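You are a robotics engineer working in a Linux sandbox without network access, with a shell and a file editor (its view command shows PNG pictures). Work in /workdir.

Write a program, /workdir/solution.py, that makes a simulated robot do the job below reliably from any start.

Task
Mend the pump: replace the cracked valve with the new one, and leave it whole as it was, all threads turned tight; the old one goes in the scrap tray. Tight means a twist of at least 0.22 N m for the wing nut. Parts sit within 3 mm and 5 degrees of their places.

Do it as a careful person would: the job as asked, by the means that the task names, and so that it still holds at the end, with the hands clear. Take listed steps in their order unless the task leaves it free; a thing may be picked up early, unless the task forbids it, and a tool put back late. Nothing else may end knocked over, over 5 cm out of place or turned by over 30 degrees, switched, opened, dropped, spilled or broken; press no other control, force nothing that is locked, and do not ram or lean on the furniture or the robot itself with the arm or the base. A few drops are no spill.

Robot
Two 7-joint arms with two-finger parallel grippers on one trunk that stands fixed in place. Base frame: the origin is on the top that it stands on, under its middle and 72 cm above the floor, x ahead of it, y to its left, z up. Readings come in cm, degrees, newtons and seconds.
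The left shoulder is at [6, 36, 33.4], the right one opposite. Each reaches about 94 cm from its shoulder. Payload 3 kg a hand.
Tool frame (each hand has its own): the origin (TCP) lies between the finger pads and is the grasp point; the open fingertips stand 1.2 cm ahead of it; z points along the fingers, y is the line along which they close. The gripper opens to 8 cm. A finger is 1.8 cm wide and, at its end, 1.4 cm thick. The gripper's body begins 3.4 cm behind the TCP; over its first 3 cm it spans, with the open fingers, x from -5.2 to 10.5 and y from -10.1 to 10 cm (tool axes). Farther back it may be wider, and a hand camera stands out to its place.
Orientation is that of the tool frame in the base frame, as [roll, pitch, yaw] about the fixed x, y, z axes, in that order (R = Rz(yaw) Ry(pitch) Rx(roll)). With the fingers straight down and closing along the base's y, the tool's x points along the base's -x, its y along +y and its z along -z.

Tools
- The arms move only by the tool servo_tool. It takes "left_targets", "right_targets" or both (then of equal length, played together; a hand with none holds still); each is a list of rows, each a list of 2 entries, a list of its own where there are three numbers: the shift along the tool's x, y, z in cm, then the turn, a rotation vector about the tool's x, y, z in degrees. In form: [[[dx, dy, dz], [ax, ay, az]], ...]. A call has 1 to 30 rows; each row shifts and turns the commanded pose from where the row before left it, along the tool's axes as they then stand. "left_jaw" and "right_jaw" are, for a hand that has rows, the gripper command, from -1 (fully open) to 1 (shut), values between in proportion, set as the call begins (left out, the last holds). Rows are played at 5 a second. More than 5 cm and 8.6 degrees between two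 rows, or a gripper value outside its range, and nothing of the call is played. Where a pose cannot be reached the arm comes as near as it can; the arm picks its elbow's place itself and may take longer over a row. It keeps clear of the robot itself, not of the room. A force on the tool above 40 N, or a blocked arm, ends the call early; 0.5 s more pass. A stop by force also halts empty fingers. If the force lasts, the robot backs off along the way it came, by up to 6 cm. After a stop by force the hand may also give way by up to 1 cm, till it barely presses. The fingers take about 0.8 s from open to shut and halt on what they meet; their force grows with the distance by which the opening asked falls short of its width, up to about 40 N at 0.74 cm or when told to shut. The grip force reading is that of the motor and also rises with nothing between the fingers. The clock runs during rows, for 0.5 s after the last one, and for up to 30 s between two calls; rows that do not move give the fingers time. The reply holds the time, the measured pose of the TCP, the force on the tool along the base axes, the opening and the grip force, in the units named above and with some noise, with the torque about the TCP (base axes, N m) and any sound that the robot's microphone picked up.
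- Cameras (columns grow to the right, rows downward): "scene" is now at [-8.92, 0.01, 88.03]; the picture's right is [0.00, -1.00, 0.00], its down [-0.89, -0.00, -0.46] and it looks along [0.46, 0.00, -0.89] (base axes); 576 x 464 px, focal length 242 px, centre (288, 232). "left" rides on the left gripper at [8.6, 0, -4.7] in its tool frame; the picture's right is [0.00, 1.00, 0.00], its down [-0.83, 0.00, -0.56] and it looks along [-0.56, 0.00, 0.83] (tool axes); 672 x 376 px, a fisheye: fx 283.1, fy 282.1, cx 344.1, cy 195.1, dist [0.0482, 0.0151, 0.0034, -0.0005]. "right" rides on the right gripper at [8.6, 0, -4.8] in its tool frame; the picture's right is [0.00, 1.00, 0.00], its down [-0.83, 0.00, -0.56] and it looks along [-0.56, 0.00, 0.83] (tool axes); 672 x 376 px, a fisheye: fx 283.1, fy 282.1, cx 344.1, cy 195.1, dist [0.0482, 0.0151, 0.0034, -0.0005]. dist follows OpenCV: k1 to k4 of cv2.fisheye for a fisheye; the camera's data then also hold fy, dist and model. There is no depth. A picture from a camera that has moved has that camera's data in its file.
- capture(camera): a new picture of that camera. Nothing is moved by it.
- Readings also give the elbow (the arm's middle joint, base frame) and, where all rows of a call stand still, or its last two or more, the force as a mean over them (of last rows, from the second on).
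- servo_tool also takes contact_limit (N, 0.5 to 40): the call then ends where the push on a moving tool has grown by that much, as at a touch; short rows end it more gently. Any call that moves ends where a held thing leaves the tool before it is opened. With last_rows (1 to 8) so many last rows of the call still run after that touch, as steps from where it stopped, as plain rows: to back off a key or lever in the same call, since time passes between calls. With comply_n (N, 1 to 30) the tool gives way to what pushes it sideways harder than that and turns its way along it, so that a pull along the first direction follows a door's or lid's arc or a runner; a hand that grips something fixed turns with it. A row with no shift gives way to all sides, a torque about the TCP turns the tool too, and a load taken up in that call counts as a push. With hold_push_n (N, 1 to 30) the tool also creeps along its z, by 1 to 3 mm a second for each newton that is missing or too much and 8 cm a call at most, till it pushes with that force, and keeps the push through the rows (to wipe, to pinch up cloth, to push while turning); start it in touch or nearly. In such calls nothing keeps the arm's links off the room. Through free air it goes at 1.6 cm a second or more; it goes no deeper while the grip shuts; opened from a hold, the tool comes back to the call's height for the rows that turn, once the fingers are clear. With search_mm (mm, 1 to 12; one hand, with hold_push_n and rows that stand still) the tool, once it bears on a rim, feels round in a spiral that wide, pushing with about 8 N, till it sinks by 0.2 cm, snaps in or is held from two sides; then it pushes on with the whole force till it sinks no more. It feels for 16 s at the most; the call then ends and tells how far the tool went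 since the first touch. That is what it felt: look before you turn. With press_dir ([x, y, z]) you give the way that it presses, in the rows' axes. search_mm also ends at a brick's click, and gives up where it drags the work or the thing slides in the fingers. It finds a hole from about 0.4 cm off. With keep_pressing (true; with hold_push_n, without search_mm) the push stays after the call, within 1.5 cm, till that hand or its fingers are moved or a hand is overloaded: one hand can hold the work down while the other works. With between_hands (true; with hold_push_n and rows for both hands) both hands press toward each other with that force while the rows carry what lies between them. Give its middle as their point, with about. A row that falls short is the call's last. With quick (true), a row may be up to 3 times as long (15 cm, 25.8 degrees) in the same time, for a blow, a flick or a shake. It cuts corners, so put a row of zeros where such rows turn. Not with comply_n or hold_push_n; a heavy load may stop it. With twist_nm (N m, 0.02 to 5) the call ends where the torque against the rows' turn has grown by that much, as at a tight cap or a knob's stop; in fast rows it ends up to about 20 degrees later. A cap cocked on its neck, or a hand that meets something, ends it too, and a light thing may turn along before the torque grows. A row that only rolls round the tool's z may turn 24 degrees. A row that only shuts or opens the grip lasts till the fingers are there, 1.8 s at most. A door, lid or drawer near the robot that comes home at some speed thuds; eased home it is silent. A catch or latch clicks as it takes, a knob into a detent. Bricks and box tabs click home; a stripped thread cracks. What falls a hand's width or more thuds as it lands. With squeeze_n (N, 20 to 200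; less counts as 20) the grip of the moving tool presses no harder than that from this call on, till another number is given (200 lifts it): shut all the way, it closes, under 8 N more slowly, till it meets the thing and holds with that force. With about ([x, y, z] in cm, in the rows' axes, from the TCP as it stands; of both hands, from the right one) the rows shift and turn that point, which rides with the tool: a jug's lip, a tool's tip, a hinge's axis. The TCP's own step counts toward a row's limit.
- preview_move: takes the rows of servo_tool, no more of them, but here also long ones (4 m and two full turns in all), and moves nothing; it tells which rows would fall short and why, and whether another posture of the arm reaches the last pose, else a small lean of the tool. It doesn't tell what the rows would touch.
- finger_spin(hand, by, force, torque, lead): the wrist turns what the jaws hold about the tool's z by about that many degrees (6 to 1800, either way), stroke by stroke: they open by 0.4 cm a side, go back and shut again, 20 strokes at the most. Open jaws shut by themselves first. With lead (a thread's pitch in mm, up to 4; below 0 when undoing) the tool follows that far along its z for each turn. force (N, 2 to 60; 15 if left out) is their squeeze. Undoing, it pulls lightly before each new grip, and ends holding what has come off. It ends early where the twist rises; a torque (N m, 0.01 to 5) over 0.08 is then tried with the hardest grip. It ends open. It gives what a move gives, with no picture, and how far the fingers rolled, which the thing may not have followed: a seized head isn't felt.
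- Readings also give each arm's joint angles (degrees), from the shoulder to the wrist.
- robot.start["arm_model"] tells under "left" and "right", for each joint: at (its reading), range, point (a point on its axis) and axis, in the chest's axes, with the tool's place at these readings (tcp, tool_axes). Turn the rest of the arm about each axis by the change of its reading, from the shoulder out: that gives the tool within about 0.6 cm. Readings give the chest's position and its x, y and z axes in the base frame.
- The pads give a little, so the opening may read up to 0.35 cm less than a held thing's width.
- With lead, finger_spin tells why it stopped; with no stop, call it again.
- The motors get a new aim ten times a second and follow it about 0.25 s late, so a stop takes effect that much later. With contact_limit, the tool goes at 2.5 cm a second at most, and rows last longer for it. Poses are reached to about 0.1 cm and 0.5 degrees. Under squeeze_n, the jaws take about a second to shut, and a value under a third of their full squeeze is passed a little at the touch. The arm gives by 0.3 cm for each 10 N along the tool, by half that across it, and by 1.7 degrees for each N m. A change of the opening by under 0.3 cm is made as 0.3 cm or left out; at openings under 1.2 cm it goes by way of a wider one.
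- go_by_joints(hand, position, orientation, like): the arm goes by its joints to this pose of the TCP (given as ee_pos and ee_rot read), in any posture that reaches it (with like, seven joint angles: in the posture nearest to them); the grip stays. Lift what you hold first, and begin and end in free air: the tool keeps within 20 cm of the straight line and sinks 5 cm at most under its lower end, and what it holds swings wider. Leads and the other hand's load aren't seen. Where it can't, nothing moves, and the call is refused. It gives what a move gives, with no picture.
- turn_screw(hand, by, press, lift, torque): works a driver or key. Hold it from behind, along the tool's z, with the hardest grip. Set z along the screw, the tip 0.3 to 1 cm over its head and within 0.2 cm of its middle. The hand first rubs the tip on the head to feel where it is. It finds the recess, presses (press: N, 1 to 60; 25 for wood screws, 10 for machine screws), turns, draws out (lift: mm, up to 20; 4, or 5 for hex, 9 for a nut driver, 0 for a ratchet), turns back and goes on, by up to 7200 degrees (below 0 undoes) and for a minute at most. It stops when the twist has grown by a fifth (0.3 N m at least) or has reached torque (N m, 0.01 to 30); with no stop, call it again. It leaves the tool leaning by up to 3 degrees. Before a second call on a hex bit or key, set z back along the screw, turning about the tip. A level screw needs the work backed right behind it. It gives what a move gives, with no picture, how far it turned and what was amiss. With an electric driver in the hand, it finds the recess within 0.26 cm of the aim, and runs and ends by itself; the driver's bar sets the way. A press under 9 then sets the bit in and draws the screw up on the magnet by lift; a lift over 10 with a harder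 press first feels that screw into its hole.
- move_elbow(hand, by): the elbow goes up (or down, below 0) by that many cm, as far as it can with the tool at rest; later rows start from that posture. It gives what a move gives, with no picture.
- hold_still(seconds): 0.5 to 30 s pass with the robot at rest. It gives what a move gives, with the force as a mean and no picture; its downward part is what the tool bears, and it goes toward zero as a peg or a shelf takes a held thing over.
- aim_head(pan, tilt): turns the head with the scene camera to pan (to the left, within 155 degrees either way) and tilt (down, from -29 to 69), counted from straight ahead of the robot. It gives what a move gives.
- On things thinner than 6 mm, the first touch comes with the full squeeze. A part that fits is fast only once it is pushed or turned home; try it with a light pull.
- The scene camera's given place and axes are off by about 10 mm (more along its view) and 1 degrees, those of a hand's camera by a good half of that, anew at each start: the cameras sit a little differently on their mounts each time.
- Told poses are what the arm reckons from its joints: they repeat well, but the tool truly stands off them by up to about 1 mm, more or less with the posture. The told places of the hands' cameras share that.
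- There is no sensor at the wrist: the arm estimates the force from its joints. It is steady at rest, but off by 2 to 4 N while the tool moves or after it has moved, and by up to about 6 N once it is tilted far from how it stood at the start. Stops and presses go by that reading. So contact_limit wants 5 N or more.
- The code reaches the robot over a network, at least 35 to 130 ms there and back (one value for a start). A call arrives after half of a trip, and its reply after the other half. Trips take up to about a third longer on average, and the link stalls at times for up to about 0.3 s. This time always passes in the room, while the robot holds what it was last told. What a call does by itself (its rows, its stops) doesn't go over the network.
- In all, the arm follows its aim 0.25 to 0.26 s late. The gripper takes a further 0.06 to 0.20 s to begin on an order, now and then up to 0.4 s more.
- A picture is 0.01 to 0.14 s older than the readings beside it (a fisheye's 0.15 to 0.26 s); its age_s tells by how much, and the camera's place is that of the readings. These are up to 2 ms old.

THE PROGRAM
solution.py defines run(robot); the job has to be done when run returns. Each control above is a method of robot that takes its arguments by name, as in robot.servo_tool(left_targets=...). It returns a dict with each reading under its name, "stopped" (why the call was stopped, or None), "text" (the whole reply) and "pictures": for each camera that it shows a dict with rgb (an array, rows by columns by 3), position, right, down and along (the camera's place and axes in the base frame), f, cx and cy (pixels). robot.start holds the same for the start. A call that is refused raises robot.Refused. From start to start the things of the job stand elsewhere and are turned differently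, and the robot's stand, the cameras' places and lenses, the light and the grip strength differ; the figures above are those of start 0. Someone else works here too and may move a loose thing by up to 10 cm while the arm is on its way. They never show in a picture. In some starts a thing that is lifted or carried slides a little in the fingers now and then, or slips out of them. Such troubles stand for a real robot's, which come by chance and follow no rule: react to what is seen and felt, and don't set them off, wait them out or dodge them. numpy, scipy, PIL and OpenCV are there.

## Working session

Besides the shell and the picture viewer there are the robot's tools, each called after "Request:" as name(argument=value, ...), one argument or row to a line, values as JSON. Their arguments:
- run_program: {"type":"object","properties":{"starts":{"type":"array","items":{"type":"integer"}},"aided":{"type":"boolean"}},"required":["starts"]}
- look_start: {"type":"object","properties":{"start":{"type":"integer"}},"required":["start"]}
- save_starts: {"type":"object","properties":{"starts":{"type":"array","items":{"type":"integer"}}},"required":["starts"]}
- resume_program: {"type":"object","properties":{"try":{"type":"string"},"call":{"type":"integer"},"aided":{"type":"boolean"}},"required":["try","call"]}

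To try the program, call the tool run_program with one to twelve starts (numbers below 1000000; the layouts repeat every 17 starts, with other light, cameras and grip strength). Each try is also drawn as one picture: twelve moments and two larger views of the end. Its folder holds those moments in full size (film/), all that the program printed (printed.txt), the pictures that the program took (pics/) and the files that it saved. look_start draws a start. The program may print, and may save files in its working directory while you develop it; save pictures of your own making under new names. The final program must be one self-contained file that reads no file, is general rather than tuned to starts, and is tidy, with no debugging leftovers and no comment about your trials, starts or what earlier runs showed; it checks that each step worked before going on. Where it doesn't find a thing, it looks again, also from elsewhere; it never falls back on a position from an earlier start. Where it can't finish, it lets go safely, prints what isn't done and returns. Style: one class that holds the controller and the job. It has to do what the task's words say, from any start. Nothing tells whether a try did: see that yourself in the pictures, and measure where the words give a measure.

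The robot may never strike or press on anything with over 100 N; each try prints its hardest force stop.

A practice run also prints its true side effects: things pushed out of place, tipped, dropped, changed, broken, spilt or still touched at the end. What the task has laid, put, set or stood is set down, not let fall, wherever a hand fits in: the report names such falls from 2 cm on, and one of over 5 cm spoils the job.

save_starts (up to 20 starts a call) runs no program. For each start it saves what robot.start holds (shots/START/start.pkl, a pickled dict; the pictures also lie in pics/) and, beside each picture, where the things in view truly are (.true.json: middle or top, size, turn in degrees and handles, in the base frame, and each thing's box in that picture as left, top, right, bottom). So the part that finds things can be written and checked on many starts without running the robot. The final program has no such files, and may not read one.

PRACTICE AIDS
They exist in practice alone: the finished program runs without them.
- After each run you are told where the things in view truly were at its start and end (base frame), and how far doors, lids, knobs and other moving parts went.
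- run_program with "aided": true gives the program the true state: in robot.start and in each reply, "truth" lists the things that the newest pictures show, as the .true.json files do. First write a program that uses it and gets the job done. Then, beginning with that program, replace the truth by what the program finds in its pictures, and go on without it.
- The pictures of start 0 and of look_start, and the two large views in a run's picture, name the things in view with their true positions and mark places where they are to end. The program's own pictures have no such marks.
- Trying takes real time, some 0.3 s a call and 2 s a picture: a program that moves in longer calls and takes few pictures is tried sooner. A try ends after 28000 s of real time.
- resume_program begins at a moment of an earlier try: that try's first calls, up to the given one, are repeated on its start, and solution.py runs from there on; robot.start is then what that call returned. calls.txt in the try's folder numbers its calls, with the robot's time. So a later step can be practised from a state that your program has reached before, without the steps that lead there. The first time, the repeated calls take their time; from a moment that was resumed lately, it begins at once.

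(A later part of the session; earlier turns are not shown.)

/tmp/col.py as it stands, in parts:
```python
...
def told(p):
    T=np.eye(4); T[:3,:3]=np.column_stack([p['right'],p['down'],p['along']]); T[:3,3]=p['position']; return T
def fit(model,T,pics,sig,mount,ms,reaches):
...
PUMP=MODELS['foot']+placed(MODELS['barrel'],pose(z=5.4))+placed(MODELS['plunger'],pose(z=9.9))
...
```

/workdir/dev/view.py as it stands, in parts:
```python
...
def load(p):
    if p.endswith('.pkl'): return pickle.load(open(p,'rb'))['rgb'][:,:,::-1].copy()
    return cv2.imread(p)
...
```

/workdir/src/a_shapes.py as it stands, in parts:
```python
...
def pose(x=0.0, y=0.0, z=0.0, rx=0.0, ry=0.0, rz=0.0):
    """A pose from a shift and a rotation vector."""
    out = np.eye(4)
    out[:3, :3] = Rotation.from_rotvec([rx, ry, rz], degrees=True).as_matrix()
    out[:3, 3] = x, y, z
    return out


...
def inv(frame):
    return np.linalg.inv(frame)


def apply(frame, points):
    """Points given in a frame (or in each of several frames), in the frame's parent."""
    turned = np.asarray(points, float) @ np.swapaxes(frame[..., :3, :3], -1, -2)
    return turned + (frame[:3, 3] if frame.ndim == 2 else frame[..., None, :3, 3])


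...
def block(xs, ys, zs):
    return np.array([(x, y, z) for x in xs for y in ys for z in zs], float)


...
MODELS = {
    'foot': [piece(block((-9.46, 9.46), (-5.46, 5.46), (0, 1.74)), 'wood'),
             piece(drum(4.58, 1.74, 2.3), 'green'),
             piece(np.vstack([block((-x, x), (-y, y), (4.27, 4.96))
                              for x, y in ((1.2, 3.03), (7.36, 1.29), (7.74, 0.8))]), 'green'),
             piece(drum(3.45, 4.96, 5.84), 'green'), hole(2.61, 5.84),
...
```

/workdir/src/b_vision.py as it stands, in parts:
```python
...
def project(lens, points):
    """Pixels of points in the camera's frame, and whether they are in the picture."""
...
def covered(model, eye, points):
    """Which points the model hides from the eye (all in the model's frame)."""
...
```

View /tmp/a.png

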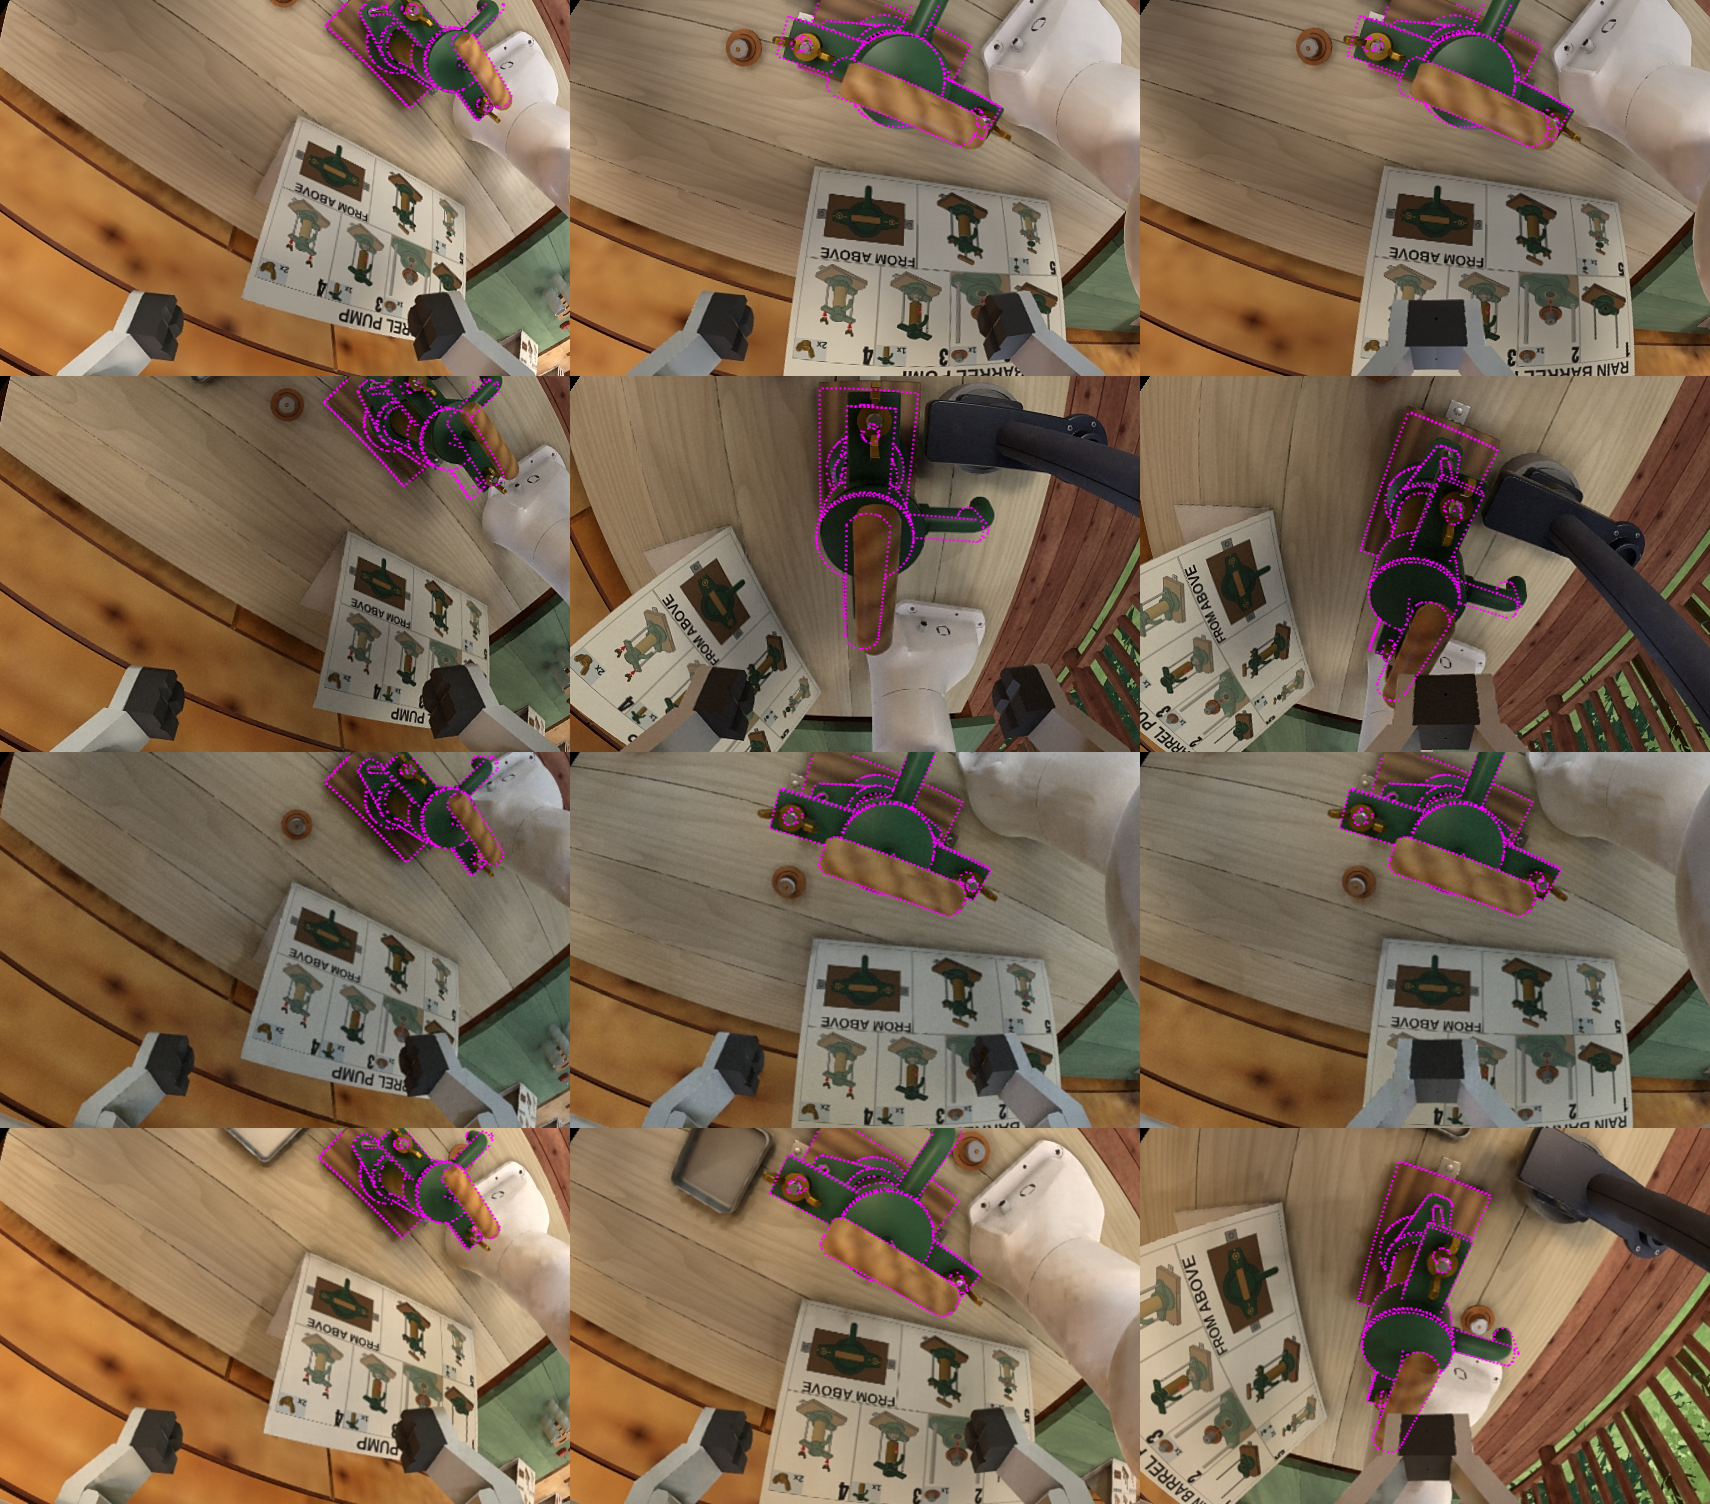

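```bash
cd /workdir; cat > /tmp/col2.py <<'E'
src=open('/tmp/col.py').read().split("ims=[]")[0]; exec(src)
def feats(p):
    im=np.log(cv2.GaussianBlur(p['rgb'].astype(np.float32),(0,0),0.8)+6)
    f=np.dstack([im[...,0]-im[...,1],im[...,1]-im[...,2],im[...,1]])
    return f
def at(f,p,C,P):
    uv,ok=project(p,apply(inv(C),P)); uv=uv[ok].round().astype(int); return f[uv[:,1],uv[:,0]]
def table(f,p,C): return np.median(at(f,p,C,block(np.arange(20,45),np.arange(-30,8),(0,))),0)
rng=np.random.default_rng(0)
def dabs(model,T,C,scr):
    out={}
    for k,pc in enumerate(model):
        if pc.colour is None: continue
        w=rng.dirichlet(np.ones(len(pc.corners))*0.08,300); P=w@pc.corners; P=pc.corners.mean(0)+(P-pc.corners.mean(0))*0.85
        eye=(inv(T)@C)[:3,3]; ok=~covered([q for q in model if q.colour!=pc.colour],eye,P)
        for m,W in scr: ok&=~covered(m,(inv(W)@C)[:3,3],apply(inv(W)@T,P))
        out.setdefault(pc.colour,[]).append(apply(T,P[ok]))
    return {k:np.vstack(v) for k,v in out.items()}
data={}
def add(tag,p,C,things):
    f=feats(p); t=table(f,p,C)
    if np.isnan(t).any(): return
    data.setdefault('table',[]).append((tag,at(f,p,C,block(np.arange(20,45),np.arange(-30,8),(0,)))-t))
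    for i,(m,T) in enumerate(things):
        for c,P in dabs(m,T,C,things[:i]+things[i+1:]).items():
            v=at(f,p,C,P)-t
            if len(v)>20: data.setdefault(c,[]).append((tag,v))
    return t
import sys; sys.path.insert(0,'/workdir/dev')
def things(i):
    d={}
    for t in json.load(open(f'/workdir/shots/{i}/pics/000_scene.true.json'))['things']: d.setdefault(t['name'],t)
    return d
def scene(i):
    d=things(i); P=pose(*d['pump plunger']['centre'][:2],rz=90)
    nuts=[(MODELS['nut'],P@pose(x,0,18.9)) for x in(-6.4,6.4)]
    return [(PUMP,P),(MODELS['new valve'],pose(*d['new valve']['centre'][:2])),(MODELS['tray'],pose(*d['scrap']['top'][:2],rz=d['scrap']['yaw'])),(MODELS['leaflet'],pose(*d['leaflet']['centre'][:2],rz=d['leaflet']['yaw']))]+nuts
for s in(1,4,12,14):
    pics=[pickle.load(open(f'/workdir/runs/008_start{s}/c{i}.pkl','rb')) for i in range(5)]
    for p in pics: p['img']=cv2.GaussianBlur(p['rgb'].astype(np.float32),(0,0),0.6)
    sc=scene(s); r=[fit(PUMP,sc[0][1],pics,[.01,.01,1e-3,1e-3,1e-3,.01],np.r_[rng.normal(size=3)*.5,0,0,0],[.6]*6,[14,10,10,7,7,5,5,3,3,2]) for k in range(8)]
    T,m,q=max(r,key=lambda x:x[2]); print(s,m,q,[add(s,p,told(p)@pose(*m),sc) for p in pics[:2]])
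m0=pose(0.07,-0.29,0.99,0.04,0.22,0.14)
for n in('top0','top1','top2'): p=pickle.load(open(f'/workdir/runs/003_start0/{n}.pkl','rb')); add(0,p,told(p)@m0,scene(0))
p=pickle.load(open('/workdir/runs/010_start0/s6.pkl','rb')); add('s6',p,told(p)@m0,[(MODELS['old valve'],pose(28.1,-9.9)),(MODELS['nut'],pose(32,-2,rz=90)),scene(0)[1],scene(0)[2]])
for c,l in data.items():
    print(c)
    for tag in dict.fromkeys(t for t,_ in l):
        v=np.vstack([x for t,x in l if t==tag]); print('   ',tag,*[np.percentile(v[:,k],[10,50,90]) for k in range(3)])
E
python3 /tmp/col2.py 2>&1 | grep -v Warn
```

```text
1 [-0.05 -0.16  0.94 -0.54 -0.19  0.13] 0.8545534924845269 [array([0.18, 0.23, 4.8 ], dtype=float32), array([0.18, 0.23, 4.71], dtype=float32)]
4 [-0.36  0.26  0.71 -0.21  0.13  0.16] 0.4798717491984325 [array([0.17, 0.25, 4.6 ], dtype=float32), array([0.16, 0.25, 4.77], dtype=float32)]
12 [-0.06 -0.04 -0.19 -0.37 -0.28  0.01] 0.7903097696584591 [array([0.09, 0.18, 4.65], dtype=float32), array([0.08, 0.16, 4.79], dtype=float32)]
14 [ 0.17  0.11  0.24 -0.16  0.65  0.22] 0.76103500761035 [array([0.19, 0.29, 4.94], dtype=float32), array([0.19, 0.28, 4.81], dtype=float32)]
table
    1 [-0.03  0.    0.02] [-0.03  0.    0.02] [-0.11  0.    0.24]
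    4 [-0.02  0.    0.02] [-0.02  0.    0.03] [-0.27  0.    0.19]
    12 [-0.02  0.    0.02] [-0.03  0.    0.02] [-0.13  0.    0.12]
    14 [-0.02  0.    0.01] [-0.03  0.    0.02] [-0.08  0.    0.1 ]
    0 [-0.03  0.    0.02] [-0.09  0.    0.05] [-0.5   0.    0.12]
    s6 [-0.06  0.    0.1 ] [-0.08  0.    0.1 ] [-0.83  0.    0.21]
wood
    1 [0.1  0.14 0.19] [0.11 0.21 0.26] [-0.58  0.06  0.23]
    4 [-0.08  0.2   0.31] [0.08 0.26 0.39] [-0.94 -0.62 -0.46]
    12 [0.15 0.21 0.27] [0.18 0.28 0.37] [-0.78 -0.24 -0.05]
    14 [0.14 0.19 0.24] [0.18 0.26 0.34] [-0.63 -0.12  0.05]
    0 [0.12 0.15 0.21] [0.08 0.19 0.23] [-0.9  -0.31 -0.1 ]
green
    1 [-0.63 -0.53 -0.36] [0.04 0.11 0.19] [-0.7  -0.35 -0.11]
    4 [-0.61 -0.5   0.09] [0.02 0.11 0.23] [-1.36 -0.78 -0.26]
    12 [-0.6  -0.5  -0.35] [0.1  0.19 0.25] [-0.9  -0.63 -0.36]
    14 [-0.6  -0.5  -0.32] [0.1  0.17 0.24] [-0.85 -0.5  -0.29]
    0 [-0.59 -0.47 -0.24] [0.01 0.09 0.2 ] [-1.33 -0.76 -0.39]
paper
    1 [-0.19 -0.13 -0.04] [-0.2  -0.14  0.02] [-0.6   0.28  0.47]
    4 [-0.17 -0.12 -0.01] [-0.19 -0.14  0.02] [-0.91  0.03  0.35]
    12 [-0.17 -0.1  -0.01] [-0.19 -0.11  0.05] [-0.9   0.13  0.32]
    14 [-0.22 -0.11  0.01] [-0.17 -0.12  0.06] [-0.61  0.15  0.34]
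    0 [-0.14 -0.09  0.04] [-0.18 -0.13  0.05] [-0.94  0.12  0.41]
brass
    1 [-0.07  0.11  0.25] [0.18 0.73 1.07] [-0.99 -0.45  0.06]
    4 [-0.55 -0.07  0.19] [-0.19  0.17  0.71] [-1.67 -0.9   0.28]
    12 [-0.08  0.15  0.31] [0.27 0.73 1.06] [-1.24 -0.83 -0.24]
    14 [-0.01  0.14  0.27] [0.27 0.65 1.11] [-1.02 -0.64 -0.2 ]
    0 [0.04 0.18 0.29] [0.35 0.78 1.06] [-1.1  -0.65 -0.34]
    s6 [0.17 0.26 0.33] [0.53 1.01 1.24] [-0.75 -0.53 -0.22]
orange
    4 [0.03 0.36 0.43] [-0.08  0.27  0.41] [-1.49 -1.02 -0.35]
    12 [0.2  0.35 0.4 ] [0.09 0.34 0.41] [-0.88 -0.66 -0.51]
    0 [0.23 0.36 0.45] [0.11 0.31 0.46] [-1.25 -0.96 -0.71]
    s6 [0.32 0.34 0.42] [0.37 0.43 0.54] [-0.79 -0.27 -0.13]
steel
    4 [-0.08  0.03  0.17] [-0.15 -0.08  0.09] [-0.99 -0.68 -0.28]
    14 [-0.04 -0.02  0.01] [-0.09 -0.06 -0.03] [-0.32 -0.14 -0.05]
    0 [-0.03  0.    0.03] [-0.12 -0.09 -0.07] [-0.62 -0.49 -0.37]
    s6 [-0.17 -0.12 -0.05] [-0.27 -0.22 -0.12] [-0.16  0.05  0.16]
rubber
    s6 [0.13 0.16 0.41] [-0.11  0.    0.11] [-1.87 -1.69 -1.43]
rust
    s6 [0.47 0.5  0.73] [0.08 0.13 0.42] [-1.34 -0.92 -0.88]
```

```bash
cd /workdir; ls; ls dev src runs
```

```text
dev
pics
runs
shots
solution.py
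src
start0
dev:
base.py
bundle.py
e1.py
e2.py
e3.py
e4.py
e5.py
e6.py
e7.py
e8.py
e9.py
f1.py
f2.py
f3.py
f4.py
geo.py
kin.py
plan.py
short.sh
t1.py
t2.py
t3.py
view.py
vis.py

runs:
002_start1
003_start0
004_start0
005_start0
006_start0
007_start0
008_start1
008_start12
008_start14
008_start4
009_start0
009_start17
009_start34
009_start51
010_start0
010_start17
010_start34
010_start51
011_start0
011_start17
011_start34

src:
a_shapes.py
b_vision.py
```

```bash
cd /workdir; cat src/a_shapes.py src/b_vision.py
```

```text
"""Mends the rain barrel pump with the right arm.

The pump is taken apart (plunger, wing nuts, barrel), the cracked valve goes into the scrap tray,
the new one into the seat, and the pump is put together again in the leaflet's order.

Things are found by their colour and then located by fitting the edges of simple solid models to the
pictures. Moves are checked against a model of both arms and of what stands on the table before they
are played. Lengths are in cm, angles in degrees, and poses are 4x4 matrices in the base frame.
"""
from collections import namedtuple

import cv2
import numpy as np
from scipy.spatial import ConvexHull
from scipy.spatial.transform import Rotation

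# ------------------------------------------------------------------------------------------ poses


def pose(x=0.0, y=0.0, z=0.0, rx=0.0, ry=0.0, rz=0.0):
    """A pose from a shift and a rotation vector."""
    out = np.eye(4)
    out[:3, :3] = Rotation.from_rotvec([rx, ry, rz], degrees=True).as_matrix()
    out[:3, 3] = x, y, z
    return out


def twist(frame):
    """The shift and the rotation vector of a pose, as six numbers."""
    return np.r_[frame[:3, 3], Rotation.from_matrix(frame[:3, :3]).as_rotvec(degrees=True)]


def inv(frame):
    return np.linalg.inv(frame)


def apply(frame, points):
    """Points given in a frame (or in each of several frames), in the frame's parent."""
    turned = np.asarray(points, float) @ np.swapaxes(frame[..., :3, :3], -1, -2)
    return turned + (frame[:3, 3] if frame.ndim == 2 else frame[..., None, :3, 3])


def unit(vectors):
    return vectors / (np.linalg.norm(vectors, axis=-1, keepdims=True) + 1e-12)


def bearing(vector):
    return np.degrees(np.arctan2(vector[1], vector[0]))


def wrap(angle, period=360.0):
    return (angle + period / 2) % period - period / 2


def tilt_of(frame):
    return np.degrees(np.arccos(np.clip(frame[2, 2], -1, 1)))


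def hand_at(point, yaw, pitch=0.0, roll=0.0):
    """Fingers down at a point, the camera looking toward yaw; pitch leans about the closing axis."""
    return pose(*point[:3], rz=yaw) @ pose(ry=180) @ pose(rx=roll, ry=pitch)


# ----------------------------------------------------------------------------------------- models
# The pump's frame lies on the table under the barrel: x runs through the tie rods, y along the spout.
# A loose part has its origin in the middle of its underside.

ROD_X, ROD_TOP = 6.4, 20.33
SEAT_Z, BARREL_Z, NUT_Z, PLUNGER_Z, HEAD_TOP = 5.0, 5.4, 18.9, 9.9, 19.9

Piece = namedtuple('Piece', 'corners edges sides planes colour')


def piece(corners, colour=None):
    """A convex piece: its edges, the two faces at each edge, and all its faces."""
    hull = ConvexHull(corners)
    faces = hull.equations
    found = np.array([(triangle[k - 1], triangle[k - 2], i, other)
                      for i, triangle in enumerate(hull.simplices)
                      for k, other in enumerate(hull.neighbors[i])
                      if other > i and faces[i, :3] @ faces[other, :3] < 0.9999])
    return Piece(corners[hull.vertices], corners[found[:, :2]], faces[found[:, 2:]],
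                 np.unique(faces.round(5), axis=0), colour)


def drum(radius, bottom, top, x=0.0, y=0.0, sides=32):
    angles = np.arange(sides) * 2 * np.pi / sides
    radius *= 1 + np.pi ** 2 / (3 * sides ** 2)
    return np.array([(x + radius * np.cos(a), y + radius * np.sin(a), z) for z in (bottom, top) for a in angles])


def block(xs, ys, zs):
    return np.array([(x, y, z) for x in xs for y in ys for z in zs], float)


def hole(radius, z, x=0.0):
    """The rim of a hole, drawn on the face at height z."""
    return piece(drum(radius, z - 0.03, z + 0.002, x))


def placed(model, frame):
    return [piece(apply(frame, part.corners), part.colour) for part in model]


WING = ((0.75, 0.3), (1.47, 0.8), (1.89, 1.98), (1.63, 2.35), (1.13, 2.35), (0.75, 1.1))
MODELS = {
    'foot': [piece(block((-9.46, 9.46), (-5.46, 5.46), (0, 1.74)), 'wood'),
             piece(drum(4.58, 1.74, 2.3), 'green'),
             piece(np.vstack([block((-x, x), (-y, y), (4.27, 4.96))
                              for x, y in ((1.2, 3.03), (7.36, 1.29), (7.74, 0.8))]), 'green'),
             piece(drum(3.45, 4.96, 5.84), 'green'), hole(2.61, 5.84),
             *(piece(drum(0.4, 5.4, ROD_TOP, x, sides=16)) for x in (-ROD_X, ROD_X))],
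    'barrel': [piece(drum(2.5, 0, 11.0), 'brass'),
               piece(drum(3.08, 11.0, 14.5), 'green'), hole(2.48, 14.5),
               piece(block((-7.85, 7.85), (-1.36, 1.36), (12.58, 13.5)), 'green'),
               *(hole(0.51, 13.5, x) for x in (-ROD_X, ROD_X)),
               piece(drum(0.81, 2.5, 8.4, y=12.2, sides=16)[:, [0, 2, 1]], 'green'),
               piece(drum(0.78, 9.4, 12.2, y=8.4, sides=16), 'green')],
    'plunger': [piece(drum(2.12, 0, 1.5), 'leather'), piece(drum(0.3, 1.5, 14.5, sides=12)),
                piece(drum(3.0, 10.0, 10.37), 'green'),
                piece(np.r_[drum(0.9, -3.3, 3.3, x=15.15, sides=20),
                            drum(0.6, -3.6, 3.6, x=15.15, sides=20)][:, ::-1], 'wood')],
    'nut': [piece(drum(0.85, 0, 1.1, sides=24), 'brass'), hole(0.4, 1.1),
            *(piece(np.array([(side * x, y, z) for x, z in WING for y in (-0.19, 0.19)]), 'brass')
              for side in (-1, 1))],
    'old valve': [piece(drum(2.5, 0, 0.4), 'rubber'), piece(drum(1.29, 0.4, 1.91), 'rust')],
    'new valve': [piece(drum(2.5, 0, 0.4), 'orange'), piece(drum(1.29, 0.4, 1.91))],
    'tray': [piece(np.vstack([drum(0.9, 0, 2.15, x, y, 16) for x in (-5.05, 5.05) for y in (-4.0, 4.0)]), 'steel')],
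    'leaflet': [piece(np.r_[block((-21, 21), (-9.6, 9.6), (0,)), block((-21, 21), (-0.1, 0.1), (26.5,))], 'paper')],
    'finger': [piece(block((-0.95, 0.95), (0, 1.5), (-0.7, 1.25))),
               piece(np.r_[block((-1, 1), (0.8, 1.8), (-0.6,)), block((-1.1, 1.1), (1.4, 3.0), (-3.4,))])],
}

# ----------------------------------------------------------------------------------------- vision

View = namedtuple('View', 'camera lens image told tool width')
Outline = namedtuple('Outline', 'points pixels normals')


def project(lens, points):
    """Pixels of points in the camera's frame, and whether they are in the picture."""
    across = np.hypot(points[..., 0], points[..., 1]) + 1e-9
    angle = np.arctan2(across, points[..., 2])
    if 'dist' in lens:
        scale = angle * np.polyval([*lens['dist'][::-1], 1], angle * angle) / across
    else:
        scale = 1 / np.maximum(points[..., 2], 1e-3)
    pixels = points[..., :2] * scale[..., None] * (lens['f'], lens.get('fy', lens['f'])) + (lens['cx'], lens['cy'])
    size = np.array(lens['rgb'].shape[1::-1])
    return pixels, (angle < 1.03) & ((pixels > 3) & (pixels < size - 4)).all(-1)


def covered(model, eye, points):
    """Which points the model hides from the eye (all in the model's frame)."""
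    out = np.zeros(len(points), bool)
    for part in model:
        normals, offsets = part.planes[:, :3], part.planes[:, 3] + 0.02
        start, end = normals @ eye + offsets, points @ normals.T + offsets
        cross = start / (start - end + 1e-12)
        out |= np.where(end < start, cross, 0).max(1).clip(0) < np.where(end < start, 1, cross).min(1).clip(max=1)
    return out


def outline(model, frame, lens, camera, screens, spacing=4.0):
    """Evenly spaced points on the model's visible edges; screens are (model, pose) that may hide them."""
    to_camera = inv(camera) @ frame
    eye = inv(to_camera)[:, 3]
    edges = []
    for part in model:
        facing = part.sides @ eye > 0
        crease = (part.sides[:, 0, :3] * part.sides[:, 1, :3]).sum(1) < 0.7
        edges.append(part.edges[(facing.sum(1) == 1) | (facing.all(1) & crease)])
    edges = np.concatenate(edges)
    rays = unit(edges - eye[:3])
    run = np.r_[0, np.cumsum(np.linalg.norm(rays[:, 1] - rays[:, 0], axis=1)) * lens['f'] / spacing]
    at = np.interp(np.arange(0.5, run[-1]), run, np.arange(len(run)))
    chosen = edges[at.astype(int)]
    along = chosen[:, 1] - chosen[:, 0]
    points = chosen[:, 0] + along * (at % 1)[:, None]
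    pixels, seen = project(lens, apply(to_camera, points))
    for screen, where in [(model, frame), *screens]:
        seen[seen] = ~covered(screen, (inv(where) @ camera)[:3, 3], apply(inv(where) @ frame, points[seen]))
    tangents = unit(project(lens, apply(to_camera, points + 0.01 * unit(along)))[0] - pixels)
    return Outline(points[seen], pixels[seen], tangents[seen][:, ::-1] * (1, -1))


def nearest_edges(image, line, reach):
    """For each point of an outline: how far across it the picture has an edge, and that edge's contrast."""
    steps = np.arange(-reach - 1.5, reach + 1.6, 0.5)
    profile = 0
    for aside in (-1.2, 0, 1.2):
        start = line.pixels + aside * line.normals[:, ::-1] * (1, -1)
        grid = (start[:, None] + steps[:, None] * line.normals[:, None]).astype(np.float32)
        profile = profile + cv2.remap(image, grid, None, cv2.INTER_CUBIC, borderMode=cv2.BORDER_REPLICATE) / 3
    slope = np.linalg.norm(profile[:, 4:] - profile[:, :-4], axis=2)
    contrast = (slope / (np.linalg.norm(profile[:, 4:] + profile[:, :-4], axis=2) / 2 + 30))[:, 1:-1]
    before, here, after, steps = slope[:, :-2], slope[:, 1:-1], slope[:, 2:], steps[3:-3]
    contrast = contrast * ((here >= before) & (here > after))
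    best = np.arange(len(here)), (contrast.clip(max=0.3) * np.exp(-0.5 * (steps / (0.6 * reach)) ** 2)).argmax(1)
    bend = np.minimum(before[best] - 2 * here[best] + after[best], -1e-6)
    return steps[best[1]] + 0.25 * ((before[best] - after[best]) / bend).clip(-1, 1), contrast[best]
```

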